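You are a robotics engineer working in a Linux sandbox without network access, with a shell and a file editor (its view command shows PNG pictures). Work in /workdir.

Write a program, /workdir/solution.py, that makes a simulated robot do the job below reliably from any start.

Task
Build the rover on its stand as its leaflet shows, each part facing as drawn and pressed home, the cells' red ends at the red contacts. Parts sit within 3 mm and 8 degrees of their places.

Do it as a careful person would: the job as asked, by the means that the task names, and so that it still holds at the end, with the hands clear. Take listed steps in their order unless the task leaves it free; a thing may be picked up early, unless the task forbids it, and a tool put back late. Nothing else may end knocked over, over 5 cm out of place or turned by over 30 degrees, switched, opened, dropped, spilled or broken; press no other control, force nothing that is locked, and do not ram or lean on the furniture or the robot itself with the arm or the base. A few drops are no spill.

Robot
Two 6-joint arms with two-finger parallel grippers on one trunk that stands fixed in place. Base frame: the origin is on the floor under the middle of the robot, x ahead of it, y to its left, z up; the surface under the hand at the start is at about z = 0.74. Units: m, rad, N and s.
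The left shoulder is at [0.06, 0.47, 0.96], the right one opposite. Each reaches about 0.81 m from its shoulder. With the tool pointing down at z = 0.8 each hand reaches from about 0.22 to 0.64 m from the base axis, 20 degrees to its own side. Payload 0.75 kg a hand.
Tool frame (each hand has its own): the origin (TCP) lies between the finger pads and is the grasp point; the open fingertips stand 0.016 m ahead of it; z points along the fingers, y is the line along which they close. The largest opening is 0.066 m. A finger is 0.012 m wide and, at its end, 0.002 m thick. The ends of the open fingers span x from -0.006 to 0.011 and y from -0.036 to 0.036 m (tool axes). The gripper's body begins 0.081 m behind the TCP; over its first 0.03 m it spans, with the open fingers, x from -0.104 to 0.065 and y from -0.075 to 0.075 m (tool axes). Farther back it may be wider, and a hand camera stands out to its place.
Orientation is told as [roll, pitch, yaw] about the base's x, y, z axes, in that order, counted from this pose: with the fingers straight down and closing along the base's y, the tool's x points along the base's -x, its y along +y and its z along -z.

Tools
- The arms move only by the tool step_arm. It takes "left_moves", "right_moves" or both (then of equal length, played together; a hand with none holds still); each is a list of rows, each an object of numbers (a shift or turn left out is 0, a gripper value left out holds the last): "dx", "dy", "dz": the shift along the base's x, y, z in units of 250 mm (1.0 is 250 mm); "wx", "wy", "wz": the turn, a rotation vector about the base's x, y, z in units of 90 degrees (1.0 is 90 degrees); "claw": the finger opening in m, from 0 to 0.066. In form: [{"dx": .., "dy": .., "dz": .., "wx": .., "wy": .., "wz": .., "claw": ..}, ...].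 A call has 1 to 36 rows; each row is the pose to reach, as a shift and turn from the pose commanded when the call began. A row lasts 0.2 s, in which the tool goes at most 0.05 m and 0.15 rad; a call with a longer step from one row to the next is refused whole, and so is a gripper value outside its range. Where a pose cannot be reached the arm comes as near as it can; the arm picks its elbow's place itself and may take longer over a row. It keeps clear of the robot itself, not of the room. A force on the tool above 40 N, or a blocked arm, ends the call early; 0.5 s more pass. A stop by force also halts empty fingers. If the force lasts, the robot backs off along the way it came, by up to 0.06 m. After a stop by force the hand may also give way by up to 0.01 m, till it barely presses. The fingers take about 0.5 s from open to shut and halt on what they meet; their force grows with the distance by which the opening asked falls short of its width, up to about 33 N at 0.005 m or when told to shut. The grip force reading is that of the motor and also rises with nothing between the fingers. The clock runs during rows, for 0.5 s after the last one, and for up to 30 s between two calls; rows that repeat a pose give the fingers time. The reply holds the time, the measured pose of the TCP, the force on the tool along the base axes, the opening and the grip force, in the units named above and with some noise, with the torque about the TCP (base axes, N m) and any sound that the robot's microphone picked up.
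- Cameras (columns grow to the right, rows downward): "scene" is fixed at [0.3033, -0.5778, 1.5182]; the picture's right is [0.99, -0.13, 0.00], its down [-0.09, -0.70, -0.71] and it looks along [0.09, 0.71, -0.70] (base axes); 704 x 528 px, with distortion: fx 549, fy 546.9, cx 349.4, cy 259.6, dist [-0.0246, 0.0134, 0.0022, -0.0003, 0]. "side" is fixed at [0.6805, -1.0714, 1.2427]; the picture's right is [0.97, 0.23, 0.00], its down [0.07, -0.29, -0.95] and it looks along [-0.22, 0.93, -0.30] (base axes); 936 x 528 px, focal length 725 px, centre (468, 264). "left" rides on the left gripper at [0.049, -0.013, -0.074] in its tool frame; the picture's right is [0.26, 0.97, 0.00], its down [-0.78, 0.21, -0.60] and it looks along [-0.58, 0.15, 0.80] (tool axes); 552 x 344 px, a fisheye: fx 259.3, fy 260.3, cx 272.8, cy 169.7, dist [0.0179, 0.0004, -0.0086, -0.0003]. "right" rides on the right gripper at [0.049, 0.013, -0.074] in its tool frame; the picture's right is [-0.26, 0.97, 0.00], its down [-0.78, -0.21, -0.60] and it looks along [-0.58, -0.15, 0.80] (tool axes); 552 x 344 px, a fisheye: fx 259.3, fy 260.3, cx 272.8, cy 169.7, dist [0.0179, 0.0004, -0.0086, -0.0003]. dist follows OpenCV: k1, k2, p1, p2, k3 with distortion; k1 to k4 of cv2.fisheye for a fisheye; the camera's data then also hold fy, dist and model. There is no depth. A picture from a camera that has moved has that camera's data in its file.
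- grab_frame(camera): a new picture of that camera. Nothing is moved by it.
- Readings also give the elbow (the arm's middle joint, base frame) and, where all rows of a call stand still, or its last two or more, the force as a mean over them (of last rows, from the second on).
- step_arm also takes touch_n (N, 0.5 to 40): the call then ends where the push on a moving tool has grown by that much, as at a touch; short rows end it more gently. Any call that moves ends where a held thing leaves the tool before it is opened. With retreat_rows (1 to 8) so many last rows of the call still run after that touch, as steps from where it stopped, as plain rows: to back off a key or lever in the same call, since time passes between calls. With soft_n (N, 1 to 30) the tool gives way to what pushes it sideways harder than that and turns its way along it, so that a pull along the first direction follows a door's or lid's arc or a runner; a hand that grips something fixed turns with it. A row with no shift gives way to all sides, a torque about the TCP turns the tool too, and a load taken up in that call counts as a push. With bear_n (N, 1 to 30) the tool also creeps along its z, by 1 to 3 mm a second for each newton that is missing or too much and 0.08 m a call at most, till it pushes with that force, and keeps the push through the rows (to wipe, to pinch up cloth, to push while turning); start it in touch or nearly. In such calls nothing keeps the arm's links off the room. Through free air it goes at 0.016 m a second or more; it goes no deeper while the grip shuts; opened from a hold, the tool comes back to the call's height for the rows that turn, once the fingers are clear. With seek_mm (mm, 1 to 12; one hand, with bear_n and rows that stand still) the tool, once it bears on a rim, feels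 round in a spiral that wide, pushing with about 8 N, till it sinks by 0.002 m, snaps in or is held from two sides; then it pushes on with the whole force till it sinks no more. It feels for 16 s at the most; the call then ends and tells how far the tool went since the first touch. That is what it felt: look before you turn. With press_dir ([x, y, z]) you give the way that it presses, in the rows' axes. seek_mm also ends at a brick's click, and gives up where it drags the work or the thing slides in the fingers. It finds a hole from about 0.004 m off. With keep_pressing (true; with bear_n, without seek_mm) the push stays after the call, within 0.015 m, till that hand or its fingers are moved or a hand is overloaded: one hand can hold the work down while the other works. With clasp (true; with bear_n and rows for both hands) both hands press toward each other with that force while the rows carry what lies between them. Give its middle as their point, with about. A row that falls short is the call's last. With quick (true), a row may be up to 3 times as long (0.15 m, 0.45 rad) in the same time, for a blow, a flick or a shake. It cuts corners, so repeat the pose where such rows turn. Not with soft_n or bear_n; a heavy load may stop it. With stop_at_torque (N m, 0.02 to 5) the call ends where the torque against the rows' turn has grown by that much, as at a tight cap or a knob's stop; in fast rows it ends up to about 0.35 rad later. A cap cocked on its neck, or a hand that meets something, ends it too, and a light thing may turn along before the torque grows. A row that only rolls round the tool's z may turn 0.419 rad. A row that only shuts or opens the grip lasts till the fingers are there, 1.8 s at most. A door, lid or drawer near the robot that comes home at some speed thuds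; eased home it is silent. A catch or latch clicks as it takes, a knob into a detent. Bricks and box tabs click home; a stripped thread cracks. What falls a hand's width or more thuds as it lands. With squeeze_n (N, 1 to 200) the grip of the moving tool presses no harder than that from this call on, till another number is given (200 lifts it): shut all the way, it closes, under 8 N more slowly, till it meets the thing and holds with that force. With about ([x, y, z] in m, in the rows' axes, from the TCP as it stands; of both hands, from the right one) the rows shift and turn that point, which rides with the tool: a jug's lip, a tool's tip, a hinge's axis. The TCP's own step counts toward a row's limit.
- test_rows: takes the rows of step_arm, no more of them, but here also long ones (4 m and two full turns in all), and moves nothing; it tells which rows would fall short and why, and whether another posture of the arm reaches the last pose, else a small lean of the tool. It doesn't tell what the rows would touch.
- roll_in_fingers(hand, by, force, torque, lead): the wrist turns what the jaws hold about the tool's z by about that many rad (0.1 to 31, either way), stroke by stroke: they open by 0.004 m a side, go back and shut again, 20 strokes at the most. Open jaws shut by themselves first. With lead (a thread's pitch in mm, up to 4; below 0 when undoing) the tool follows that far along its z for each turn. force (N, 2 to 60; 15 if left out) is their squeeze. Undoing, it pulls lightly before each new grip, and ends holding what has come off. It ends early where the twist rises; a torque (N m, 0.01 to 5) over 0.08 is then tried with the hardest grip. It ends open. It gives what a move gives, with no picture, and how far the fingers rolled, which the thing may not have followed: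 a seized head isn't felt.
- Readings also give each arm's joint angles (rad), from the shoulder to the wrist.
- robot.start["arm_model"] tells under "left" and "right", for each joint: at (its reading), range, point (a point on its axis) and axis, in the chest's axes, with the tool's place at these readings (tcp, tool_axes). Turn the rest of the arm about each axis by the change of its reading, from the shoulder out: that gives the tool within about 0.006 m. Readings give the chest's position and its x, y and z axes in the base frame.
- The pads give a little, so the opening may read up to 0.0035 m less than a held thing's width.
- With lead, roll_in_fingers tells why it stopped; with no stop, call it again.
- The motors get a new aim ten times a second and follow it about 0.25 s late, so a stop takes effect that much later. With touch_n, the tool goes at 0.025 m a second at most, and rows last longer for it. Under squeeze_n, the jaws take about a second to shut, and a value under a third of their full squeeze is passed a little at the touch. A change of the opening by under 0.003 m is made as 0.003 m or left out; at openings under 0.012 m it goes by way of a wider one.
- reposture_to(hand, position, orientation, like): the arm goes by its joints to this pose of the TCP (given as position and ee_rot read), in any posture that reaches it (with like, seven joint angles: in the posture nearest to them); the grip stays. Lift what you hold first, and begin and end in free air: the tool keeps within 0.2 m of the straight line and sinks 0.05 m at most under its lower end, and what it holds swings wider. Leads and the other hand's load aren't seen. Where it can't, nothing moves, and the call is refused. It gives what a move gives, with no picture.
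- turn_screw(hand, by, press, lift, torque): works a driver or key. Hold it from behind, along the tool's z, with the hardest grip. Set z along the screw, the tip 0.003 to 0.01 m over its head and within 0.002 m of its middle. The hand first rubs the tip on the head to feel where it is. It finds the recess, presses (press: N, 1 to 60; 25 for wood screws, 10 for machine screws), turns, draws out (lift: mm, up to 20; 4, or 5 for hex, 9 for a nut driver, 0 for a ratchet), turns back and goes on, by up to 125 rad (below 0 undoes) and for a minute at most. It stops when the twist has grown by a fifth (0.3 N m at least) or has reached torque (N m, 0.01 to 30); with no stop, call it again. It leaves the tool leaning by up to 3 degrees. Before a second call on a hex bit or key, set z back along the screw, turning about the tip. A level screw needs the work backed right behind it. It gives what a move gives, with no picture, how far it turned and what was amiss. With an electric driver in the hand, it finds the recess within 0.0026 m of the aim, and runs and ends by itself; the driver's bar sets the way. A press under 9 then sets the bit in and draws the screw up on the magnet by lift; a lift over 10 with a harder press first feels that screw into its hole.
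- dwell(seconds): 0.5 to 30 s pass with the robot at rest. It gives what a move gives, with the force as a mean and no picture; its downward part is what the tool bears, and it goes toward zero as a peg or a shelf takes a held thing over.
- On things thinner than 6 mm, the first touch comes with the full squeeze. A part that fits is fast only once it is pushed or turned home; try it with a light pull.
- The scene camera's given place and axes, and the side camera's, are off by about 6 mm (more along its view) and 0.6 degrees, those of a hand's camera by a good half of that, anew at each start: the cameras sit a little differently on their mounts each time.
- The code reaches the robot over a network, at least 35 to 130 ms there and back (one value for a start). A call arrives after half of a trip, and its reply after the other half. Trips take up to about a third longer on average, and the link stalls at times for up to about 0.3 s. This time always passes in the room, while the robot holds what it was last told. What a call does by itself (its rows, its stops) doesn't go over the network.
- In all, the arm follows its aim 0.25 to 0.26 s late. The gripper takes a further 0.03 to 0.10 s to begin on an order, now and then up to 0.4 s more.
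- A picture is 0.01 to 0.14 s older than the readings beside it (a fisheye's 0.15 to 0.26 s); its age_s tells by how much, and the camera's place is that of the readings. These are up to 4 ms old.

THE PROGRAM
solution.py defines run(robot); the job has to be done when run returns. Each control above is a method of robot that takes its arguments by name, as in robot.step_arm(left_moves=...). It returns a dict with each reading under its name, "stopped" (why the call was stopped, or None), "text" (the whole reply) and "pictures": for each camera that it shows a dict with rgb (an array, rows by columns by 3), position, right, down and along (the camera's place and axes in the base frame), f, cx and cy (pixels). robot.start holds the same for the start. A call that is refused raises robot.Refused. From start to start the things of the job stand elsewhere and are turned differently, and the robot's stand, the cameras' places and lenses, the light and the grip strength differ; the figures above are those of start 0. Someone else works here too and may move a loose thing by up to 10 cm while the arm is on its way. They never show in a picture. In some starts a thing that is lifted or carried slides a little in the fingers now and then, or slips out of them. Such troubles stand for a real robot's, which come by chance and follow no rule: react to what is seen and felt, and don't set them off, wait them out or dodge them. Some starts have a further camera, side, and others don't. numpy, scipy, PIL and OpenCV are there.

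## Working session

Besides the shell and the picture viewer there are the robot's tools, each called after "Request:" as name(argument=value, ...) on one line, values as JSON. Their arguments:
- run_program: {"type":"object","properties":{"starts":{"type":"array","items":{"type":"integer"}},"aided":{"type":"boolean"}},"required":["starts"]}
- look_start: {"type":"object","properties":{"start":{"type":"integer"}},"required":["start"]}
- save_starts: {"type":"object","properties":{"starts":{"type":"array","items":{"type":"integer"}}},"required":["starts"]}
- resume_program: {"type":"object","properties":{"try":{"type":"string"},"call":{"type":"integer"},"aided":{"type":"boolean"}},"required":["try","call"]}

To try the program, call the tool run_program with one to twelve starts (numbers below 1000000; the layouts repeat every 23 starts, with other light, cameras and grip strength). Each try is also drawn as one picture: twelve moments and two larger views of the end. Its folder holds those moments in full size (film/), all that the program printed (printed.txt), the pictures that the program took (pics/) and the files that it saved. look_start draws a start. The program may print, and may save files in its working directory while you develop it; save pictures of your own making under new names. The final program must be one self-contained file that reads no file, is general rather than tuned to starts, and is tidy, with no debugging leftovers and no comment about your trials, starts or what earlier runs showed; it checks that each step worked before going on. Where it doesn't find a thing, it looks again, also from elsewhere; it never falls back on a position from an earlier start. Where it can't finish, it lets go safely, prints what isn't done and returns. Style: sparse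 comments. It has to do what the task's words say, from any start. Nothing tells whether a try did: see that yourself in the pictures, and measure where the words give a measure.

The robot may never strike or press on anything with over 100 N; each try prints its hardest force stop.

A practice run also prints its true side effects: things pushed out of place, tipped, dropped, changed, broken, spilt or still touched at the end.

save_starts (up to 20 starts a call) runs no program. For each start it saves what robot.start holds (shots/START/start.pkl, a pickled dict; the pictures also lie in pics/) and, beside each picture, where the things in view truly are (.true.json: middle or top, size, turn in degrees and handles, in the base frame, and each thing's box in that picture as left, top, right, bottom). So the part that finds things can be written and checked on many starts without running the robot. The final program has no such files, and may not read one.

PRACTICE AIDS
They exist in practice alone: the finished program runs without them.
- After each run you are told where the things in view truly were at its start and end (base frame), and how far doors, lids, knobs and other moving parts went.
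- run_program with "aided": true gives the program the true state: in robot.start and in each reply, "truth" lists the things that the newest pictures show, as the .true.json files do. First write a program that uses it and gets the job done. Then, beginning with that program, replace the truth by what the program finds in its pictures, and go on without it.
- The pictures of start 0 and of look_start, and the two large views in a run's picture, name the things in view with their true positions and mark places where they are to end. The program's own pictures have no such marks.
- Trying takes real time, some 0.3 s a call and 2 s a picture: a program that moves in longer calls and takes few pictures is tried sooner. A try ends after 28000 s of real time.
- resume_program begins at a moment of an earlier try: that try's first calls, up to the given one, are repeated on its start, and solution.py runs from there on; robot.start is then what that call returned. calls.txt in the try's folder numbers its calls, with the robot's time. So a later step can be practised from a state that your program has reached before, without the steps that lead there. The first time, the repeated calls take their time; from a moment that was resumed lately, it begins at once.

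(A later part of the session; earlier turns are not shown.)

```bash
cd /workdir; cat src/d_vis.py
```

```text
# ---------------------------------------------------------------- pictures

class Picture:
    """A camera picture; T is the camera's pose in whatever frame the caller works in."""

    def __init__(self, data):
        self.rgb = data["rgb"]
        self.focal = np.array([data["f"], data.get("fy", data["f"])])
        self.centre = np.array([data["cx"], data["cy"]])
        self.dist = np.array(data.get("dist", np.zeros(5)), float)
        self.fisheye = data.get("model") == "fisheye"
        u, _, v = np.linalg.svd(np.array([data["right"], data["down"], data["along"]]).T)
        self.T = pose(np.array(data["position"]) * 1000, u @ v)
        self.size = np.array(self.rgb.shape[1::-1])
        self.smooth = cv2.GaussianBlur(self.rgb.astype(np.float32), (0, 0), 0.6)
        self.grey = np.array([125, 120, 125], np.float32)
        self.bodies, self.hands, self.layers = [], [], {}

    def posed(self, T, bodies):
        """The same picture with its camera's pose and the bodies known to be in it."""
        other = copy.copy(self)
        for cached in ("backdrop", "clues"):
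            vars(other).pop(cached, None)
        other.T, other.bodies = T, bodies
        if T is not self.T:
            other.layers = {}
            other.balance()
        return other

    def balance(self):
        """Takes the white balance from where the mat should show."""
        points = np.array([(x, y, 0) for x in range(-180, 401, 20) for y in range(-380, 381, 20)], float)
        points = points[self.inside(self.project(points), 10)]
        colour = cast(self.bodies, self.T[:3, 3], unit(points - self.T[:3, 3]))[1]
        points = points[colour == COLOUR_NAMES.index("mat")]
        if len(points) >= 25:
            self.grey = np.median(sample(self.smooth, self.project(points)), 0)

    def backdrop(self):
        """Depth and colour of the known bodies at each pixel."""
        u, v = np.meshgrid(*(np.arange(0.5, n, 2) for n in self.size))
        pixels, rays = np.c_[u.ravel(), v.ravel()], None
        depth, colour = np.where(self.inside(pixels, 1), np.float32(5000), 0), np.full(u.size, -1, np.int8)
        for shape, T in self.bodies:
            if (shape, T.tobytes()) not in self.layers:
                rays = self.rays(pixels) if rays is None else rays
                d, c, _, body = cast([(shape, T)], self.T[:3, 3], rays)
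                self.layers[shape, T.tobytes()] = np.flatnonzero(body == 0), d[body == 0].astype(np.float32), c[body == 0].astype(np.int8)
            index, d, c = self.layers[shape, T.tobytes()]
            nearer = d < depth[index]
            depth[index[nearer]], colour[index[nearer]] = d[nearer], c[nearer]
        return [x.reshape(u.shape).repeat(2, 0).repeat(2, 1)[:self.size[1], :self.size[0]] for x in (depth, colour)]

    def clues(self):
        return Clues(self, self.T[:3, 3] + self.T[:3, 2], 1000)

    def hint(self, colours):
        """Where the picture shows these colours, or without any, edges, that nothing known explains."""
        known = cv2.erode((self.backdrop[1] >= 0).astype(np.uint8), np.ones((7, 7))) > 0
        if colours:
            return np.max([self.clues.favour(COLOUR_NAMES.index(c)) for c in colours], 0).clip(0) * known
        edges = np.linalg.norm(cv2.GaussianBlur(self.clues.edges, (0, 0), 1.5), axis=2)
        plain = (self.clues.favour(COLOUR_NAMES.index("grey")) > -0.7) & known
        return cv2.GaussianBlur((edges - 0.15).clip(0) * plain, (0, 0), 3)

    def tones(self, rgb):
        """Brightness and two hue coordinates, measured against the mat."""
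        x = rgb / self.grey
        mean = x.mean(-1)
        return np.stack([np.log(mean + 0.12), (x[..., 0] - x[..., 1]) / (mean + 0.25),
                         ((x[..., 0] + x[..., 1]) / 2 - x[..., 2]) / (mean + 0.25)], -1)

    def project(self, points):
        x, y, z = ((np.atleast_2d(points) - self.T[:3, 3]) @ self.T[:3, :3]).T
        d = self.dist
        if self.fisheye:
            r = np.maximum(np.hypot(x, y), 1e-9)
            a = np.minimum(np.arctan2(r, z), 1.6)
            s = a * (1 + a * a * (d[0] + a * a * (d[1] + a * a * (d[2] + a * a * d[3])))) / r
            s = np.where(a < 1.3, s, 3 / r)
            return np.c_[x * s, y * s] * self.focal + self.centre
        x, y = np.clip(np.array([x, y]) / np.maximum(z, 1e-3), -1.5, 1.5)
        r2 = x * x + y * y
        s = 1 + r2 * (d[0] + r2 * (d[1] + r2 * d[4]))
        return np.c_[x * s + 2 * d[2] * x * y + d[3] * (r2 + 2 * x * x),
                     y * s + 2 * d[3] * x * y + d[2] * (r2 + 2 * y * y)] * self.focal + self.centre

    def rays(self, pixels):
        x, y = ((np.atleast_2d(pixels) - self.centre) / self.focal).T
        d = self.dist
        if self.fisheye:
            r = np.maximum(np.hypot(x, y), 1e-9)
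            a = r
            for _ in range(5):
                a = r / (1 + a * a * (d[0] + a * a * (d[1] + a * a * (d[2] + a * a * d[3]))))
            return np.c_[x * np.sin(a) / r, y * np.sin(a) / r, np.cos(a)] @ self.T[:3, :3].T
        u, v = x, y
        for _ in range(5):
            r2 = u * u + v * v
            s = 1 + r2 * (d[0] + r2 * (d[1] + r2 * d[4]))
            u, v = ((x - 2 * d[2] * u * v - d[3] * (r2 + 2 * u * u)) / s,
                    (y - 2 * d[3] * u * v - d[2] * (r2 + 2 * v * v)) / s)
        return unit(np.c_[u, v, np.ones_like(u)]) @ self.T[:3, :3].T

    def inside(self, pixels, margin=3):
        ok = ((pixels >= margin) & (pixels <= self.size - 1 - margin)).all(-1)
        if self.fisheye:
            ok &= np.linalg.norm(pixels - self.centre, axis=-1) < 0.485 * self.size[0] - margin
        return ok

    def on_plane(self, pixels, z):
        rays = self.rays(pixels)
        return self.T[:3, 3] + rays * ((z - self.T[2, 3]) / np.minimum(rays[:, 2], -1e-3))[:, None]


def likeness(tones, colours):
    """How well each row of tones suits that row's colour, from 0 to 1."""
    z = (tones - TONE_MEANS[colours][:, None]) @ TONE_SCALES[colours]
    return 1 / (1 + ((z * z) @ (1 / 9, 1 / 14, 1 / 24)) ** 2)


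def density(tones, colour):
    z = (tones - TONE_MEANS[colour].astype(np.float32)) @ TONE_SCALES[colour].astype(np.float32)
    x = 1 / (1 + np.einsum("...i,...i->...", z, z) / 5)
    return (x * x) ** 2 * np.float32(np.linalg.det(TONE_SCALES[colour]))


def sample(image, pixels):
    flat = pixels.reshape(-1, 2).astype(np.float32)
    padded = np.resize(flat, (len(flat) // 512 + 1, 512, 2))
    values = cv2.remap(image, padded, None, cv2.INTER_LINEAR, borderMode=cv2.BORDER_REPLICATE)
    return values.reshape(-1, *image.shape[2:])[:len(flat)].reshape(*pixels.shape[:-1], *image.shape[2:])


class Outline:
    """The edge points of a body that a picture should show, with their matches in it."""

    def __init__(self, picture, shape, T, others=(), gap=3.0):
        self.picture = picture
        eye = picture.T[:3, 3]
        local = shape.points - apply(inv(T), eye)
        facing = (shape.normals * local[:, None]).sum(2) < 0
        reach = np.linalg.norm(local, axis=1)
        index = np.flatnonzero((shape.sharp | (facing[:, 0] != facing[:, 1]))
                               & (shape.lot * gap < shape.spacing * picture.focal[0] / reach))
        X = apply(T, shape.points[index])
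        pixels = picture.project(X)
        along = picture.project(X + 0.1 * shape.tangents[index] @ T[:3, :3].T) - pixels
        keep = picture.inside(pixels) & (np.linalg.norm(along, axis=1) * reach[index] > 0.03 * picture.focal[0])
        index, pixels, across = index[keep], pixels[keep], unit(along[keep])[:, ::-1] * (1, -1)
        probes = pixels + np.array([-0.12, 0.12, -1.8, 1.8])[:, None, None] * across
        hits = cast([(shape, T), *others], eye, picture.rays(probes.reshape(-1, 2)))
        depth, colour, normal, body = (h.reshape(4, len(index), *h.shape[1:]) for h in hits)
        depth = np.minimum(depth, 1e5)
        step = np.abs(depth[0] - depth[1]) > 1.5 + reach[index] * 0.005
        keep = ((np.abs(depth[:2].min(0) - reach[index]) < 0.5 + reach[index] * 0.006)
                & ((colour[0] != colour[1]) | step | ((normal[0] * normal[1]).sum(1) < 0.75))
                & ~(colour == COLOUR_NAMES.index("blind")).any(0))
        clean = [(colour[k] == colour[k + 2]) & (((normal[k] * normal[k + 2]).sum(1) > 0.5) | (body[k] < 0)) for k in (0, 1)]
        self.index, self.pixels, self.across = index[keep], pixels[keep], across[keep]
        self.points = shape.points[self.index]
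        self.sides = colour[:2, keep].T
        self.upward = normal[:2, keep, 2].T
        self.clean = (clean[0] & clean[1])[keep]

    def match(self, width):
        """Looks across each edge point for the likeliest colour steps."""
        pace = 0.5 if width <= 4 else 1.0
        offsets = np.arange(-width - 3, width + 3.01, pace)
        grid = self.pixels[:, None] + offsets[None, :, None] * self.across[:, None]
        along = (self.across[:, ::-1] * (1, -1))[:, None]
        profile = sum(sample(self.picture.smooth, grid + k * along) for k in (-1.2, 0, 1.2)) / 3
        k = int(1 / pace)
        slope = np.zeros_like(profile)
        slope[:, k:-k] = profile[:, 2 * k:] - profile[:, :-2 * k]
        size = np.linalg.norm(slope, axis=2)
        before, after = np.roll(size, 1, 1), np.roll(size, -1, 1)
        peak = (size > before) & (size >= after) & (np.abs(offsets) <= width)
        fine = offsets + pace * 0.5 * (before - after) / np.minimum(before + after - 2 * size, -1e-6)
        score = peak * self.plausible(profile, size, 2 * k)
        best = np.argsort(-score, 1)[:, :5]
        self.offsets, self.scores = np.take_along_axis(fine, best, 1), np.take_along_axis(score, best, 1)
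        self.offsets[self.scores <= 0] = 0
        self.scores *= np.where(self.clean, 1, 0.3)[:, None]
        return self

    def plausible(self, profile, size, k):
        tones = self.picture.tones(profile)
        near, far = np.roll(tones, k, 1), np.roll(tones, -k, 1)
        a, b = self.sides.T
        fits = []
        for own, other, here in ((a, b, near), (b, a, far)):
            known = likeness(here, own)
            rival = likeness(here, other)
            fits.append(np.where((own < 0)[:, None], 0.8 - 0.7 * rival, known / np.maximum(known + 0.5 * rival * (own != other)[:, None], 0.7)))
        return fits[0] * fits[1] * np.where(a == b, 0.4, 1.5)[:, None] * size ** 2 / (size ** 2 + 12 ** 2)

    def linear(self, T):
        """Where the points lie across their edges at pose T, and how that changes with a nudge."""
        X = apply(T, self.points)
        pixels = self.picture.project(X)
        gradient = np.stack([((self.picture.project(X + 0.01 * e) - pixels) * self.across).sum(1) * 100
                             for e in (EX, EY, EZ)], 1)
        return ((pixels - self.pixels) * self.across).sum(1), np.c_[gradient, np.cross(X - T[:3, 3], gradient)]

    def assign(self, now, sigma):
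        """Weight and residual of each point, its matches weighed by how near they lie."""
        gaps = self.offsets - now[:, None]
        w = self.scores * np.exp(-0.5 * (gaps / sigma) ** 2)
        total = w.sum(1)
        return total / (total + 0.15), (w * gaps).sum(1) / (total + 1e-9)


def belief(shift, turn, R=np.eye(3)):
    """Information matrix for standard errors in mm and degrees along the axes R."""
    blocks = [R @ np.diag(1 / np.broadcast_to(s, 3) ** 2.0) @ R.T for s in (np.array(shift), np.array(turn) * DEG)]
    return np.block([[blocks[0], np.zeros((3, 3))], [np.zeros((3, 3)), blocks[1]]])


def fit_edges(shape, T, views, prior, widths=(8, 4, 2), anchor=None, gap=3.0, slack=(0.6, 0.3), rim=False):
    """Fits a body's pose to (picture, other bodies) views; gives the pose, its information and the outlines.

    slack is how far the views may disagree, in mm and degrees; with rim only clear silhouette edges count."""
    anchor = T if anchor is None else anchor
    slack = belief(*slack) if len(views) > 1 else belief(0.02, 0.01)
    own = [T] * len(views)
    for width in widths:
        outlines = [Outline(p, shape, A, others, gap).match(width) for (p, others), A in zip(views, own)]
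        for o in outlines if rim else ():
            o.scores *= (o.sides[:, :1] != o.sides[:, 1:]) * (o.scores > 0.3)
        lines = [o.linear(A) for o, A in zip(outlines, own)]
        offsets, steps = [between(T, A) for A in own], [np.zeros(6)] * len(views)
        held = prior @ between(T, anchor)
        for sigma in np.geomspace(width * 0.6, max(width * 0.15, 0.45), 8):
            info, pull, terms = np.zeros((6, 6)), held, []
            for outline, (now, J), offset, step in zip(outlines, lines, offsets, steps):
                w, r = outline.assign(now + J @ step, sigma)
                w = w / (1.0 + sigma ** 2)
                H = (J.T * w) @ J
                b, G = J.T @ (w * r) + H @ step, np.linalg.inv(H + slack)
                info, pull = info + slack @ G @ H, pull + slack @ G @ (b + H @ offset)
                terms.append((G, b - slack @ offset))
            common = np.linalg.solve(info + prior, pull)
            steps = [G @ (b + slack @ common) for G, b in terms]
        T, own = nudged(T, common), [nudged(A, step) for A, step in zip(own, steps)]
        for outline, (now, J), step in zip(outlines, lines, steps):
            outline.weights, outline.residuals = outline.assign(now + J @ step, 0.7)
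    return T, (info + info.T) / 2, outlines


# ---------------------------------------------------------------- pose search

def sphere_points(n):
    z, a = 1 - (np.arange(n) + 0.5) * 2 / n, np.arange(n) * 2.399963
    return np.c_[np.sqrt(1 - z * z) * np.cos(a), np.sqrt(1 - z * z) * np.sin(a), z]


class Looks:
    """Samples of a shape's faces and edges as they show from each of many directions."""

    DIRECTIONS, FACES, EDGES = sphere_points(200), 80, 60

    def __init__(self, shape):
        n = len(self.DIRECTIONS)
        self.shape, self.ready = shape, np.zeros(n, bool)
        self.points = np.zeros((n, self.FACES + 2 * self.EDGES, 3), np.float32)
        self.colours, self.area, self.length = np.zeros((n, self.FACES), int), np.zeros(n), np.zeros(n)
        self.usual_area, self.usual_length = 1.5 * shape.half @ np.roll(shape.half, 1), 5 * shape.half.sum()

    def index(self, directions):
        index = (directions @ self.DIRECTIONS.T).argmax(1)
        for k in np.unique(index[~self.ready[index]]):
            self.draw(k)
        return index

    def draw(self, k):
        shape, R = self.shape, swing(EZ, self.DIRECTIONS[k])
        eye = shape.middle + R[:, 2] * (120 + 3 * shape.radius)
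        flat = (shape.vertices - shape.middle) @ R[:, :2]
        low, size = flat.min(0), np.ptp(flat, axis=0)
        lattice = (np.arange(600)[:, None] * (0.754878, 0.569840)) % 1
        rays = unit(shape.middle + (low + lattice * size) @ R[:, :2].T - eye)
        depth, which, _ = shape.cast(eye, rays)
        hit = np.flatnonzero(which >= 0)
        faces = np.resize(hit, self.FACES)
        to = shape.points - eye
        facing = (shape.normals * to[:, None]).sum(2) < 0
        weight = np.where(facing[:, 0] != facing[:, 1], 1, 0.5 * (shape.sharp & facing[:, 0]))
        weight = weight * np.linalg.norm(np.cross(shape.tangents, R[:, 2]), axis=1)
        edges = np.flatnonzero(shape.lot < weight)
        edges = edges[shape.cast(eye, unit(to[edges]))[0] > np.linalg.norm(to[edges], axis=1) - 0.5]
        self.area[k], self.length[k] = size.prod() * len(hit) / 600, len(edges) * shape.spacing
        edges = edges[np.linspace(0, len(edges) - 1, self.EDGES).astype(int)]
        self.points[k] = np.vstack([eye + rays[faces] * depth[faces, None], shape.points[edges],
                                    shape.points[edges] + 0.5 * shape.tangents[edges]])
        self.colours[k], self.ready[k] = shape.colours[which[faces]], True


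class Clues:
    """What speaks for a body near a spot in a picture: colours and edges that the known bodies don't explain."""

    def __init__(self, picture, spot, radius):
        self.picture, self.maps = picture, {}
        self.scale = picture.focal[0] / np.linalg.norm(spot - picture.T[:3, 3])
        centre, half = picture.project(spot)[0], 1.3 * radius * self.scale + 8
        self.low = np.clip(centre - half, 0, picture.size - 8).astype(int)
        self.high = np.clip(centre + half, self.low + 8, picture.size).astype(int)
        window = np.s_[self.low[1]:self.high[1], self.low[0]:self.high[0]]
        self.depth, known = (x[window] for x in picture.backdrop)
        self.rgb = picture.smooth[window]
        self.tones = picture.tones(self.rgb)
        self.usual = 0.02
        for colour, name in enumerate(COLOUR_NAMES):
            here = cv2.blur((known == colour).astype(np.float32), (5, 5))
            self.usual = self.usual + (np.minimum(2 * here, 1) * 0.6 + (0.1 if name == "mat" else 0.01)) * density(self.tones, colour)
        gx, gy = (cv2.Sobel(self.rgb, -1, *d, scale=1 / 8) for d in ((1, 0), (0, 1)))
        xx, yy, xy = (gx * gx).sum(2), (gy * gy).sum(2), (gx * gy).sum(2)
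        floor = 6 + 6 * np.percentile(xx + yy, 35)
        drawn = cv2.morphologyEx(known.astype(np.uint8), cv2.MORPH_GRADIENT, np.ones((5, 5))) > 0
        self.edges = np.stack([yy - xx, -2 * xy], -1) * (np.where(drawn, np.float32(0.3), 1) / (xx + yy + floor))[..., None]

    def favour(self, colour):
        p = density(self.tones, colour)
        return (p - self.usual) / (p + self.usual)

    def blurred(self, colours, blur):
        if (colours, blur) not in self.maps:
            maps = np.dstack([self.favour(c) for c in colours] + [self.edges * np.float32(np.hypot(1, blur / 2))])
            self.maps[colours, blur] = cv2.GaussianBlur(maps, (0, 0), blur)
        return self.maps[colours, blur]

    def scores(self, looks, Ts, spread):
        """Colour and edge support for each pose, about 1 at best; spread is the poses' error in mm."""
        colours = np.unique(looks.shape.colours)
        maps = self.blurred(tuple(colours), 2.0 ** np.clip(np.round(np.log2(0.5 * spread * self.scale)), -1, 3))
        eye, R, p = self.picture.T[:3, 3], Ts[:, :3, :3], Ts[:, :3, 3]
        index = looks.index(np.einsum("hji,hj->hi", R, eye - p) - looks.shape.middle)
        points = looks.points[index] @ R.transpose(0, 2, 1) + p[:, None]
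        pixels = self.picture.project(points.reshape(-1, 3)).reshape(len(Ts), -1, 2) - self.low
        n, m = looks.FACES, looks.FACES + looks.EDGES
        at = np.clip(pixels[:, :m] + 0.5, 0, self.high - self.low - 1)
        u, v = at.astype(int).transpose(2, 0, 1)
        shown = (length(at - pixels[:, :m]) < 2) & (self.depth[v, u] > length(points[:, :m] - eye) - 3 - spread)
        faces = maps[v[:, :n], u[:, :n], np.searchsorted(colours, looks.colours[index])]
        dx, dy = unit(pixels[:, m:] - pixels[:, n:m]).transpose(2, 0, 1)
        edges = maps[v[:, n:], u[:, n:], -2] * (dx * dx - dy * dy) + maps[v[:, n:], u[:, n:], -1] * 2 * dx * dy
        return ((faces * shown[:, :n]).mean(1) * looks.area[index] / looks.usual_area,
                ((edges - 0.15) * shown[:, n:]).mean(1) * looks.length[index] / looks.usual_length)


def jittered(Ts, centre, shift, turn, copies):
    """Copies of each pose, moved at random about a point of the body; the first copy stays."""
    size = RANDOM.uniform(0.3, 1, (len(Ts), copies, 2, 1)) * (RANDOM.random((len(Ts), copies, 2, 1)) < 0.8)
    size[:, 0] = 0
    steps = RANDOM.normal(size=(len(Ts), copies, 2, 3)) * size
    R = Rotation.from_rotvec((steps[:, :, 1] * turn).reshape(-1, 3)).as_matrix().reshape(len(Ts), copies, 3, 3) @ Ts[:, None, :3, :3]
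    return poses((Ts[:, :3, :3] @ centre + Ts[:, :3, 3])[:, None] + steps[:, :, 0] * shift - R @ centre, R)


def anneal(score, Ts, centre, shifts, turns, copies=24):
    """Lets each pose climb score(poses, spread) in ever smaller random steps; the best comes first."""
    for shift, turn in zip(shifts, turns):
        tried = jittered(Ts, centre, shift, turn * DEG, copies)
        scores = score(tried.reshape(-1, 4, 4), np.max(shift)).reshape(len(Ts), copies)
        Ts = tried[np.arange(len(Ts)), scores.argmax(1)]
    order = np.argsort(-scores.max(1))
    return Ts[order], scores.max(1)[order]
```

```bash
cd /workdir; cat src/e_arm.py
```

```text
# ---------------------------------------------------------------- arms

# Per joint: rad per N m of weight and of push, and the lag that friction causes without a load.
SAG = np.array([0, 2.6, 2.4, 10, 7, 15]) / 1000
GIVE = np.array([2.5, 3.2, 2.6, 8, 7, 15]) / 1000
PLAY = np.array([1.2, 3.5, 3, 2.3, 3.3, 2.5]) / 1000
BIG = np.array([False, True, True, False, False, False])
PEDESTAL = np.array([170.0, 830.0])


def gravity_torque(chain, q):
    upper, fore, _, R, elbow, wrist = chain.links(q)
    J, tcp, torque = chain.jacobian(q), wrist + R[:, 2] * HAND_LENGTH, np.zeros(6)
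    for mass, at, joints in ((0.8, chain.shoulder + upper @ (20, 0, 206), 2), (0.75, elbow + fore[:, 2] * 190, 3),
                             (0.12, wrist + R[:, 2] * 45, 5), (0.6, tcp + R @ (-24, 0, -90), 6)):
        weight = -9.81e-3 * mass * EZ
        torque[:joints] += (np.r_[weight, np.cross(at - tcp, weight)] @ J)[:joints]
    return torque


class Calibration:
    """Where the fingers truly are at given joint readings, learnt from pictures of the chassis."""

    LOCAL = np.array([0.04, 0.06, 0.06, 0.15, 0.15, 0.2]) * DEG
    SPAN = np.array([0.25, 0.25, 0.3, 0.5, 0.5, 0.7])

    def __init__(self, chain):
        self.chain, self.offsets, self.sightings = chain, np.zeros(6), []

    def features(self, q):
        """The nudges that each source of error, at its usual size, gives the tool."""
        q = q + self.offsets
        upper, fore, _, R, _, wrist = self.chain.links(q)
        J, torque, nothing = self.chain.jacobian(q), gravity_torque(self.chain, q), np.zeros((3, 2))
        lever = wrist + R[:, 2] * HAND_LENGTH - self.chain.shoulder
        return np.hstack([
            J * np.array([1, 1.5, 2, 3, 3, 3]) * DEG,
            np.r_[np.diag([12.0, 12, 3]), np.zeros((3, 3))],
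            np.array([np.r_[np.cross(e, lever), e] for e in (EX, EY)]).T * 0.3 * DEG,
            np.r_[np.c_[upper[:, 2], fore[:, 2]], nothing] * 2,
            np.r_[R, np.zeros((3, 3))] * 2,
            np.r_[nothing, R[:, :2]] * 0.5 * DEG,
            (J * torque)[:, 1:] * np.array([0.2, 0.5, 2, 2, 5]) * DEG,
            (J * np.tanh(torque / (1, 1, 1, 0.05, 0.05, 0.01)))[:, 3:] * 0.5 * DEG]), J * self.LOCAL

    def kinship(self, a, b):
        return np.exp(-0.5 * (((a[:, None] - b) / self.SPAN) ** 2).sum(2)).repeat(6, 0).repeat(6, 1)

    def add(self, q, T, info):
        self.sightings = self.sightings[:12] + self.sightings[12:][-70:] + [(q, T, info)]
        self.qs = np.array([q for q, _, _ in self.sightings])
        for again in (True, False):
            F, local = (np.vstack(x) for x in zip(*map(self.features, self.qs)))
            covariance = F @ F.T + local @ local.T * self.kinship(self.qs, self.qs)
            errors = []
            for k, (q, T, info) in enumerate(self.sightings):
                rows = slice(6 * k, 6 * k + 6)
                covariance[rows, rows] += (np.linalg.inv(info + belief(50, 20)) + np.linalg.inv(belief(0.2, 0.08))
                                           + 0.3 * local[rows] @ local[rows].T)
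                errors.append(between(self.chain.forward(q + self.offsets), T) + self.chain.jacobian(q + self.offsets) @ self.offsets)
            self.F, self.local, self.inverse = F, local, np.linalg.inv(covariance)
            self.weights = self.inverse @ np.concatenate(errors)
            if again:
                self.offsets = (F.T @ self.weights)[:6] * np.array([1, 1.5, 2, 3, 3, 3]) * DEG

    def predict(self, q):
        """The tool's pose and its covariance."""
        T, (F, local) = self.chain.forward(q + self.offsets), self.features(q)
        covariance = F @ F.T + 1.3 * local @ local.T
        if not self.sightings:
            return T, covariance
        shared = F @ self.F.T + local @ self.local.T * self.kinship(q[None], self.qs)
        step = shared @ self.weights - self.chain.jacobian(q + self.offsets) @ self.offsets
        return nudged(T, step), covariance - shared @ self.inverse @ shared.T


class Trouble(Exception):
    """A step didn't work."""


class Link:
    """The robot and its latest readings."""

    def __init__(self, robot):
        self.robot, self.reply, self.snaps = robot, robot.start, 0

    def listen(self, reply):
        self.snaps += any(line.startswith("heard") and "snap" in line for line in reply.get("text", "").splitlines())
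        return reply

    def step(self, **arguments):
        self.reply = self.listen(self.robot.step_arm(**arguments))
        return self.reply

    def picture(self, camera):
        return Picture(self.listen(self.robot.grab_frame(camera=camera))["pictures"][camera])


class Arm:
    """q is the joint readings, aim the joint angles last commanded, tool the fingers' true pose."""

    def __init__(self, link, name):
        self.link, self.name, self.side = link, name, -1 if name == "left" else 1
        start = link.reply
        shoulder = np.array(start["chest position"]) + np.array(start["arm_model"][name]["point"][1]) @ np.array(start["chest axes"])
        self.motors = Chain(self.side, shoulder * 1000)
        self.mount = nominal_mount(self.side)
        self.aim, self.idle = self.q - self.sag(self.q), self.force
        self.grey, self.load = None, None
        self.home = self.motors.solve(pose((300, -480 * self.side, 1010), TOOL_DOWN))[0]
        self.set_origin(pose())

    def set_origin(self, T):
        self.chain = Chain(self.side, apply(inv(T), self.motors.shoulder), -rotvec(T)[2])
        self.calibration = Calibration(self.chain)

    def reading(self, name):
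        return np.array(self.link.reply[f"{self.name}_{name}"])

    @property
    def q(self):
        R = Rotation.from_euler("xyz", self.reading("ee_rot")).as_matrix() @ TOOL_DOWN
        return self.motors.solve(pose(self.reading("position") * 1000, R))[0]

    @property
    def gap(self):
        return float(self.reading("finger_gap")) * 1000

    @property
    def force(self):
        return self.reading("ft_force")

    @property
    def tool(self):
        return self.calibration.predict(self.q)[0]

    @property
    def lag(self):
        return self.aim + self.sag(self.q) - self.q

    def sag(self, q):
        return SAG * gravity_torque(self.motors, q)

    def play(self, q):
        return PLAY + 0.58 * BIG * np.abs(self.sag(q))

    def push(self, way):
        return (self.idle - self.force) @ way

    def joints(self, T):
        q = self.chain.solve(T)[0] - self.calibration.offsets
        for _ in range(3):
            J = self.chain.jacobian(q + self.calibration.offsets)
            q = q + np.clip(np.linalg.solve(J, between(self.calibration.predict(q)[0], T)), -0.1, 0.1)
        return q

    def jacobian(self, point):
        J = self.chain.jacobian(self.q + self.calibration.offsets)
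        J[:3] += np.cross(J[3:].T, self.tool[:3, :3] @ point).T
        return J

    def pedestal_room(self, q):
        """Room between the hand and the robot's own stand, as the robot reckons it."""
        Ts, (centres, radii, _) = self.motors.forward(q), hand_spheres(self.side)
        outside = centres[radii > 20] @ np.swapaxes(Ts[..., :3:2, :3], -1, -2) + Ts[..., None, :3:2, 3] - PEDESTAL
        return (length(outside.clip(0)) - radii[radii > 20]).min(-1)

    def strain(self, Ts):
        """Rough joint readings for many tool poses, and how awkward each is; inf where out of reach."""
        true, reach = self.chain.solve(Ts)
        q = true - self.calibration.offsets
        room = np.minimum(q - JOINT_RANGE[:, 0], JOINT_RANGE[:, 1] - q)
        room[..., 2] = np.minimum(room[..., 2], np.minimum(q[..., 2], true[..., 2]) - 0.46)
        room[..., 3] -= 0.5
        room[..., 4] = np.minimum(room[..., 4], q[..., 4] - 0.2)
        cost = (np.maximum(1 - room / (0.2, 0.1, 0.4, 0.6, 0.3, 0.3), 0) ** 2).sum(-1)
        ok = (room.min(-1) > 0.04) & (reach > 280)
        ok[ok] = self.pedestal_room(q[ok]) > 18
        return q, np.where(ok, cost, np.inf)

    def limb(self, q):
        """Spheres along the forearm."""
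        *_, elbow, wrist = self.chain.links(q + self.calibration.offsets)
        return elbow[..., None, :] + (wrist - elbow)[..., None, :] * np.linspace(0, 0.8, 5)[:, None], np.full(5, 50.0)

    # ------------------------------------------------------------ free moves

    def send(self, aims, claw=None):
        """Commands joint angles row by row; False if that was cut short."""
        while len(aims):
            count = 20 if len(aims) > 22 else len(aims)
            start, rows = self.motors.forward(self.aim), []
            for aim in self.motors.forward(aims[:count]):
                step = between(start, aim) / (250, 250, 250, np.pi / 2, np.pi / 2, np.pi / 2)
                rows.append(dict(zip(("dx", "dy", "dz", "wx", "wy", "wz"), step.tolist())))
                if claw is not None:
                    rows[-1]["claw"] = float(np.clip(claw, 0, 66)) / 1000
            reply = self.link.step(**{f"{self.name}_moves": rows})
            if reply["stopped"] or "out of reach" in reply["text"]:
                self.aim = self.q
                return False
            self.aim, aims = aims[count - 1], aims[count:]
        return True

    def grip(self, claw):
        self.send([self.aim] * 3, claw)

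    def spaced(self, path, pace):
        """Joint angles for the rows along a path, eased at both ends."""
        fine = np.vstack([np.linspace(a, b, int(np.abs(b - a).max() / 0.02) + 2) for a, b in zip(path, path[1:])])
        Ts = self.motors.forward(fine)
        turn = np.linalg.norm(np.diff(Ts[:, :3, :3], axis=0), axis=(1, 2)) / np.sqrt(2)
        shift = np.linalg.norm(np.diff(Ts[:, :3, 3], axis=0), axis=1)
        way = np.r_[0, np.cumsum(np.max([shift / 45, turn / 0.14, np.abs(np.diff(fine, axis=0)).max(1) / 0.2], 0) / pace + 1e-9)]
        n = int(np.ceil(way[-1] + (1 if way[-1] > 1 else 0)))
        strides = np.r_[0.5, np.ones(n - 2), 0.5] if n > 1 else np.ones(1)
        marks = np.cumsum(strides) / strides.sum() * way[-1]
        return np.stack([np.interp(marks, way, column) for column in fine.T], 1)

    def follow(self, path, pace=1.0, claw=None):
        """Runs through joint waypoints, allowing for sag and friction; False if that was cut short."""
        begin = anchor = self.q
        aims, sense = [self.aim], np.clip(self.lag / self.play(begin), -1, 1)
        for q in self.spaced([begin, *path], pace):
            moved = np.abs(q - anchor) > 0.001
            sense, anchor = np.where(moved, np.sign(q - anchor), sense), np.where(moved, q, anchor)
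            aim = q - self.sag(q) + sense * self.play(q)
            pieces = int(max(np.array(apart(*self.motors.forward([aims[-1], aim]))) / (47, 0.143))) + 1
            aims += list(np.linspace(aims[-1], aim, pieces + 1)[1:])
        if not self.send(aims[1:] + aims[-1:], claw):
            return False
        # A lag that friction can't explain means that the command isn't where it was thought to be.
        play, lag = self.play(self.q), self.lag
        likely = lag - 0.3 * (lag - sense * play) * (sense * (self.q - begin) > 0.05)
        self.aim = self.aim + np.clip(likely, -play - 0.006, play + 0.006) - lag
        return True

    def glide(self, T, pace=0.5, claw=None):
        """Goes to a tool pose in a straight line."""
        now = self.tool
        step = between(now, T)
        count = int(np.linalg.norm(step[:3]) / 20) + 1
        return self.follow([self.joints(nudged(now, step * k / count)) for k in range(1, count + 1)], pace, claw)

    # ------------------------------------------------------------ fine moves

    def turns(self, step, point, free):
        """Changes of the free joints that come nearest to nudging a point of the tool by a step."""
        weights, change = np.array([1, 1, 1, 30, 30, 30.0]), np.zeros(6)
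        change[free] = np.linalg.lstsq(weights[:, None] * self.jacobian(point)[:, free], weights * step, rcond=None)[0]
        return change

    def shift(self, step, point):
        """Nudges a point of the tool; the big joints stick when they turn back, so they are spared small turns."""
        change, lag = self.turns(step, point, PLAY > 0), self.lag
        change = self.turns(step, point, ~(BIG & (change * lag < 0) & (np.abs(change) < 0.004)))
        sense = np.sign(change) * (np.abs(change) > 0.001)
        slack = sense * np.maximum(0.7 * self.play(self.q) - sense * lag, 0)
        return self.send([self.aim + np.clip(change + slack, -0.04, 0.04)] * 2)

    def creep(self, T, point, way, short=0.0):
        """Steers a point of the tool along a way to its place at pose T, or to a touch; gives the distance left.

        Where it would get within the distance short of that place while off its line, it first corrects that."""
        self.idle, before, waited = self.force, np.inf, 0
        for _ in range(40):
            error = between(self.tool @ pose(point), T @ pose(point))
            left = error[:3] @ way
            aside = error[:3] - left * way
            if before - left > 1.2 and left > short + 1:
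                self.idle = self.force
            dbg_step(self, left, aside, error[3:], way)
            if left < 0.5 or self.push(way) > 3.5:
                break
            stride = min(left, np.clip(left - short - 1, 2, 4))
            if left - stride < short < left - 0.3 and length(aside) > 0.8 and waited < 3:
                stride, waited = 0.3, waited + 1
            before = left
            if not self.shift(np.r_[(0.8 if left > short - 1.5 else 0.3) * aside + stride * way, 0.6 * error[3:]], point):
                raise Trouble("the arm was stopped")
        return left

    def bear(self, force, point, way):
        """Takes one step toward pushing with that force along a way, and with none across it."""
        error = force * way + self.force - self.idle
        along = error @ way
        aside = error - along * way
        change = np.clip(along, -9, 5) * way + 0.4 * unit(aside) * np.clip(length(aside) - 3, 0, 6)
        if not self.send([self.aim + GIVE * (change @ self.jacobian(point)[:3]) / 1000] * 2):
            raise Trouble("the arm was stopped")

    def ease(self, point, way):
        for _ in range(8):
            if self.push(way) < 2.5:
                break
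            self.bear(-1, point, way)

    def wiggle(self, radius, point, way):
        """Rubs a point of the tool once round a circle across a way."""
        across = swing(EZ, way)[:, :2]
        u, v = (self.turns(np.r_[direction, 0, 0, 0], point, ~BIG).clip(-0.008, 0.008) for direction in across.T)
        circle = [self.aim + radius * (u * np.cos(a) + v * np.sin(a)) for a in np.arange(10) * 40 * DEG + RANDOM.uniform(0, 7)]
        if not self.send(circle + [self.aim] * 2):
            raise Trouble("the arm was stopped")
```

```bash
cd /workdir; cat src/f_bench.py
```

```text
# ---------------------------------------------------------------- the bench

CHASSIS, FIXTURES, BENCH = Shape(chassis()), Shape(fixtures(), 2), Shape(bench(), 20)
LEAFLET, LEAFLET_FOOT, LEAFLET_LEAN = Shape(leaflet(), 5), Shape(leaflet_foot(), 10), pose(R=rot(30.5 * DEG * EY))
NEXT_STATION = Shape(next_station(), 100)
STATION = [(CHASSIS, pose()), (FIXTURES, pose()), (BENCH, pose())]
looks_of = functools.cache(Looks)


@functools.cache
def finger_shape(gap, colour="blind"):
    return Shape(fingers(gap, colour), 1 if colour == "black" else 10)


def supporter(shape, clues, edge_share=1.0):
    """A function that scores poses of a shape by the mean support of several pictures."""
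    def score(Ts, spread):
        total = 0
        for clue in clues:
            faces, edges = clue.scores(looks_of(shape), Ts, spread)
            total = total + faces + edge_share * edges
        return total / len(clues)
    return score


def find_station(picture):
    """The station's pose in the base frame, and the picture posed in the station's."""
    picture = picture.posed(shifted(picture.T, (-450, 0, -740)), [(BENCH, pose())])
    score = supporter(CHASSIS, [Clues(picture, np.zeros(3), 600)])
    Ts = np.array([pose((x, y, 0), rot(EZ * yaw * DEG)) for x in range(-120, 121, 15)
                   for y in range(-300, 301, 15) for yaw in (-15, 0, 15)])
    Ts = Ts[np.argsort(-score(Ts, 16))[:6]]
    Ts, scores = anneal(score, Ts, CHASSIS.middle, np.outer([12, 8, 5, 3, 2], (1, 1, 0.3)), np.outer([6, 4, 2, 1, 1], EZ))
    T, _, (outline,) = fit_edges(CHASSIS, Ts[0], [(picture, [])], belief(10, (0.6, 0.6, 3)), (4, 3, 2), gap=2)
    if scores[0] < 0.1 or outline.weights.mean() < 0.15:
        raise Trouble("the chassis isn't in sight")
    eye, seen = picture.T[:3, 3], apply(T, 57 * EZ)
    seen = eye + (seen - eye) * (eye[2] - 57) / (eye[2] - seen[2])
    return pose(seen + (450, 0, 683), rot(EZ * rotvec(T)[2])), picture.posed(inv(T) @ picture.T, STATION)


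class Bench:
    """The two arms and what is known of the things around them."""

    def __init__(self, robot, parts):
        self.link = Link(robot)
        self.arms = [Arm(self.link, name) for name in ("left", "right")]
        self.parts, self.scene_camera, self.margin = parts, None, 45
        self.easel = [(LEAFLET, pose((170, y, 0)) @ LEAFLET_LEAN) for y in (-200, 200)]
        self.rover, self.jolted, self.walls = pose(), False, [(NEXT_STATION, pose())]

    def other(self, arm):
        return self.arms[1 - self.arms.index(arm)]

    def bodies(self, *but):
        return [(CHASSIS, self.rover)] + STATION[1:] + self.easel + [
            (part.shape, part.T) for part in self.parts if part.T is not None and not part.holder and part not in but]

    def obstacles(self, *but):
        return self.bodies(*but) + self.walls

    def hands(self, *but):
        """The fingers and what they hold, as bodies."""
        found = []
        for arm in self.arms:
            tool = arm.tool
            found.append((finger_shape(round(arm.gap) or -2), tool))
            if arm.load and arm.load not in but:
                found.append((arm.load.shape, tool @ arm.load.grip))
        return found

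    # ------------------------------------------------------------ moving

    def bulk(self, arm, q, gap=None):
        """Spheres that fill an arm's hand, forearm and load at many joint readings."""
        Ts = arm.chain.forward(q + arm.calibration.offsets)
        error = between(arm.chain.forward(q[0] + arm.calibration.offsets), arm.calibration.predict(q[0])[0])
        Ts[:, :3, 3] += error[:3]
        groups = [hand_at(Ts, arm.gap if gap is None else gap, arm.side), arm.limb(q)]
        if arm.load:
            points = apply(arm.load.grip, arm.load.skin)
            groups.append((points @ Ts[:, :3, :3].transpose(0, 2, 1) + Ts[:, None, :3, 3], np.ones(len(points))))
        return np.concatenate([c for c, _ in groups], 1), np.concatenate([r for _, r in groups])

    def room(self, arm, q, gap=None):
        """Clearance from the bench, the things on it and the other arm."""
        centres, radii = self.bulk(arm, q, gap)
        other = self.other(arm)
        theirs, sizes = self.bulk(other, other.q[None])
        return np.min([clearance(self.obstacles(), centres, radii, self.margin + 5), arm.pedestal_room(q) - 8,
                       sphere_gap(centres, radii, theirs[0], sizes)], 0)

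    def route(self, arm, goal, gap=None):
        """Joint waypoints that keep clear of everything, or None."""
        begin = arm.q
        ends = [self.room(arm, q[None], gap)[0] for q in (begin, goal)]
        lifts = [np.array([0, -a, b, 0, 0, 0]) for a, b in ((0, 0), (0.12, 0.04), (0.25, 0.15), (0.45, 0.4))]
        routes = [[begin, begin + a, goal + b, goal] for a in lifts for b in lifts]
        routes.sort(key=lambda r: np.abs(np.diff(r, axis=0)).sum())
        for _ in range(120):
            a, b = (lifts[RANDOM.integers(4)] + RANDOM.normal(size=6) * (0.1, 0.05, 0.15, 0.1, 0.15, 0) for _ in "ab")
            middle = (begin + goal) / 2
            middle[:3] += RANDOM.random() * (arm.home[:3] - middle[:3]) + lifts[RANDOM.integers(4)][:3]
            routes.append([begin, begin + a * RANDOM.random(), middle, goal + b * RANDOM.random(), goal])
        best, fallback = -self.margin, None
        for route in routes:
            q = np.vstack([np.linspace(a, b, int((np.abs(b - a) * (40, 40, 30, 15, 15, 8)).max()) + 2) for a, b in zip(route, route[1:])])
            inner = np.array(route[1:-1])
            if (inner[:, 4] < min(0.2, begin[4])).any() or (inner[:, 2] < min(0.5, begin[2])).any() or (
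                    np.abs(inner - JOINT_RANGE.mean(1)) > np.ptp(JOINT_RANGE, axis=1) / 2).any():
                continue
            tips = arm.chain.forward(q + arm.calibration.offsets)[:, :3, 3]
            way = np.r_[0, np.cumsum(length(np.diff(tips, axis=0)))]
            room = self.room(arm, q, gap)
            short = (room - np.minimum(self.margin, np.minimum(ends[0] + 0.2 * way, ends[1] + 0.2 * (way[-1] - way)) - 2)).min()
            if arm.load:
                overhang = np.maximum(-175 - tips[:, 0], tips[:, 1] - 390)
                short = min(short, -0.03 * (overhang.max() - max(overhang[0], overhang[-1], 0) - 5))
            if short >= 0:
                return route[1:]
            if short > best and room.min() >= min(6, min(ends) - 1):
                best, fallback = short, route[1:]
        return fallback

    def travel(self, arm, goal, claw=None, pace=1.0):
        route = self.route(arm, goal, claw)
        if route is None:
            raise Trouble("no free way for the arm")
        if not arm.follow(route, pace, claw):
            raise Trouble("the arm was stopped on its way")

    @staticmethod
    def parked(arm):
        return np.abs(arm.q - arm.home)[:3].max() < 0.15

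    def park(self, arm):
        if not self.parked(arm):
            self.travel(arm, np.r_[arm.home[:3], 0, arm.home[4], np.clip(arm.q[5], -1.5, 1.5)])

    # ------------------------------------------------------------ seeing

    def viewpoints(self, arm, target, distance, elevation=60, unlike=(), but=()):
        """Joint readings from which the hand's camera has a spot in view, with their costs, best first."""
        directions = sphere_points(260)
        directions = directions[directions[:, 2] > 0.25]
        hidden = cast(self.bodies(*but), target, directions)[0] < distance
        cost = 2 * np.abs(np.arcsin(directions[:, 2]) - elevation * DEG) + 6 * hidden
        for eye in unlike:
            cost += 4 * np.maximum(1 - np.arccos(np.clip(directions @ unit(eye - target), -1, 1)) / (50 * DEG), 0)
        sight = swing((-0.36, -0.1 * arm.side, 1), EZ)
        R = np.array([swing(EZ, -d) for d in directions])[:, None] @ about(2, np.arange(16) * np.pi / 8) @ sight
        found = []
        for stretch in (1, 1.25, 1.6):
            Ts = poses((target + directions * distance * stretch)[:, None] - R @ arm.mount[:3, 3], R)
            q, strain = arm.strain(Ts)
            total = cost[:, None] + strain + 5 * (stretch - 1) + 0.5 * np.abs(q - arm.q).max(-1)
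            found.append(np.c_[total.ravel(), q.reshape(-1, 6)])
        found = np.vstack(found)
        found = found[np.argsort(found[:, 0])[:np.isfinite(found[:, 0]).sum()]]
        for k in range(0, len(found), 200):
            some = found[k:k + 200]
            some = some[self.room(arm, some[:, 1:], None if arm.load else 66) > 0.7 * self.margin]
            if len(some) > 3:
                return some[:, 1:], some[:, 0]
        return [], [np.inf]

    def go_to_view(self, arm, target, distance, **wishes):
        for q in self.viewpoints(arm, np.array(target, float), distance, **wishes)[0][:12:3]:
            route = self.route(arm, q, None if arm.load else 66)
            if route and arm.follow(route, claw=None if arm.load else 66):
                return
        raise Trouble("no place to look from")

    def posed(self, arm, picture, q, *but):
        if arm.grey is not None:
            picture.grey = arm.grey
        picture.hands = self.hands(*but)
        picture = picture.posed(arm.calibration.predict(q)[0] @ arm.mount, self.bodies(*but) + picture.hands)
        arm.grey = picture.grey
        return picture

    def look(self, arm, *but):
        """A picture from a hand; where it shows the chassis, it also teaches the arm where it is."""
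        picture, q = self.link.picture(arm.name), arm.q
        self.sight_chassis(arm, self.posed(arm, picture, q), q)
        return self.posed(arm, picture, q, *but)

    def sight_chassis(self, arm, picture, q):
        tool, covariance = arm.calibration.predict(q)
        if np.linalg.norm(picture.T[:3, 3] - CHASSIS.middle) > 450:
            return False
        lever = np.eye(6)
        lever[:3, 3:] = np.cross(np.eye(3), self.rover[:3, 3] - tool[:3, 3]).T
        covariance = lever @ covariance @ lever.T
        doubt, T = np.sqrt(np.trace(covariance[:3, :3])), self.rover
        others = [body for body in picture.bodies if body[0] is not CHASSIS]
        slide = np.diag([25.0 * self.jolted, 0, 0, 0, 0, 0])
        if doubt > 6 or self.jolted:
            score = supporter(CHASSIS, [Clues(picture.posed(picture.T, [(BENCH, pose())] + picture.hands), CHASSIS.middle, 200)])
        if doubt > 6:
            Ts = np.array([nudged(T, step) for step in RANDOM.multivariate_normal(np.zeros(6), 1.5 * covariance, 600)])
            Ts = Ts[np.argsort(-score(Ts, 16))[:6]]
            T = anneal(score, Ts, CHASSIS.middle, (10, 8, 6, 4, 3, 2, 2, 1), (4, 3, 3, 2, 2, 1.5, 1, 1), 40)[0][0]
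        starts = [T]
        if self.jolted:
            Ts = np.array([shifted(T, x * EX) for x in range(-24, 25, 2)])
            starts.append(Ts[score(Ts, 3).argmax()])
        widths = (8, 5, 3, 2) if doubt > 2.5 or self.jolted else (4, 2)
        fits = [fit_edges(CHASSIS, T, [(picture, others)], np.linalg.inv(2 * covariance + 4 * slide), widths, self.rover, 4) for T in starts]
        T, info, (outline,) = max(fits, key=lambda fit: fit[2][0].weights.sum())
        dbg_sight(arm, self, T, outline, doubt)
        if outline.weights.sum() < 60 or outline.weights.mean() < 0.25:
            return False
        if self.jolted:
            noise = np.linalg.inv(info / 4 + belief(50, 20))
            self.slid(slide[0] @ np.linalg.solve(covariance + noise + slide, between(self.rover, T)))
        arm.calibration.add(q, self.rover @ inv(T) @ tool, lever.T @ (info / 4) @ lever)
        return True

    def slid(self, distance):
        """Notes that the chassis has slid along its stand."""
        dbg("slid %.1f" % distance)
        self.jolted = False
        if abs(distance) > 0.6:
            self.rover = shifted(self.rover, distance * EX)
            for part in self.parts:
                if part.seat:
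                    part.T = shifted(part.T, distance * EX)

    def overview(self):
        picture = self.link.picture("scene")
        picture.hands = self.hands()
        return picture.posed(self.scene_camera, self.bodies() + picture.hands)

    # ------------------------------------------------------------ getting ready

    def set_up(self):
        """Finds the station and the easel and calibrates both arms; gives the pictures taken."""
        for arm in self.arms:
            arm.follow([arm.home], claw=66)
        origin, scene = find_station(self.link.picture("scene"))
        self.scene_camera = scene.T
        self.walls.append((Shape([box("blind", (PEDESTAL[0] - 300, 0), (300, 620), (600, PEDESTAL[1]))], 100), inv(origin)))
        for arm in self.arms:
            arm.set_origin(origin)
        pictures = [scene]
        for arm in self.arms:
            pictures += self.calibrate(arm)
            self.park(arm)
        self.find_easel(pictures)
        self.margin = 20
        return pictures

    def calibrate(self, arm):
        shots = []
        for x, distance, elevation in ((0, 250, 60), (-40, 220, 45), (30, 220, 60), (-30, 210, 75)):
            self.go_to_view(arm, (x, 0, 95), distance - 35, elevation=elevation, unlike=[p.T[:3, 3] for p, _ in shots])
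            shots.append((self.posed(arm, self.link.picture(arm.name), arm.q), arm.q))
        self.fit_mount(arm, [picture for picture, _ in shots])
        waiting = shots
        for _ in range(2):
            waiting = [(picture, q) for picture, q in waiting if not self.sight_chassis(arm, self.posed(arm, picture, q), q)]
        if len(waiting) > 2:
            raise Trouble(f"the {arm.name} hand can't make out the chassis")
        return [self.posed(arm, picture, q) for picture, q in shots]

    @staticmethod
    def fit_mount(arm, pictures):
        """Finds how the camera sits on the hand from the outline of the fingers."""
        views = [(picture.posed(arm.mount, []), []) for picture in pictures]
        T = fit_edges(finger_shape(66, "black"), pose(), views, belief(3, 0.3), (30, 16, 8, 4, 2), gap=4, slack=(0.02, 0.01), rim=True)[0]
        arm.mount = inv(T) @ arm.mount

    def find_easel(self, pictures):
        score = supporter(LEAFLET, [Clues(picture.posed(picture.T, STATION), np.array([300.0, 0, 130]), 700) for picture in pictures])
        Ts = np.array([pose((x, y, 0), rot(EZ * yaw * DEG)) @ LEAFLET_LEAN for x in range(150, 351, 20)
                       for y in range(-250, 251, 25) for yaw in (-20, -10, 0, 10, 20)])
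        Ts = Ts[np.argsort(-score(Ts, 30))[:4]]
        T = anneal(score, Ts, np.zeros(3), np.outer([20, 12, 8, 5, 3], (1, 1, 0)), np.outer([6, 4, 2, 1, 1], EZ))[0][0]
        self.easel = [(LEAFLET, T), (LEAFLET_FOOT, T @ inv(LEAFLET_LEAN))]
```

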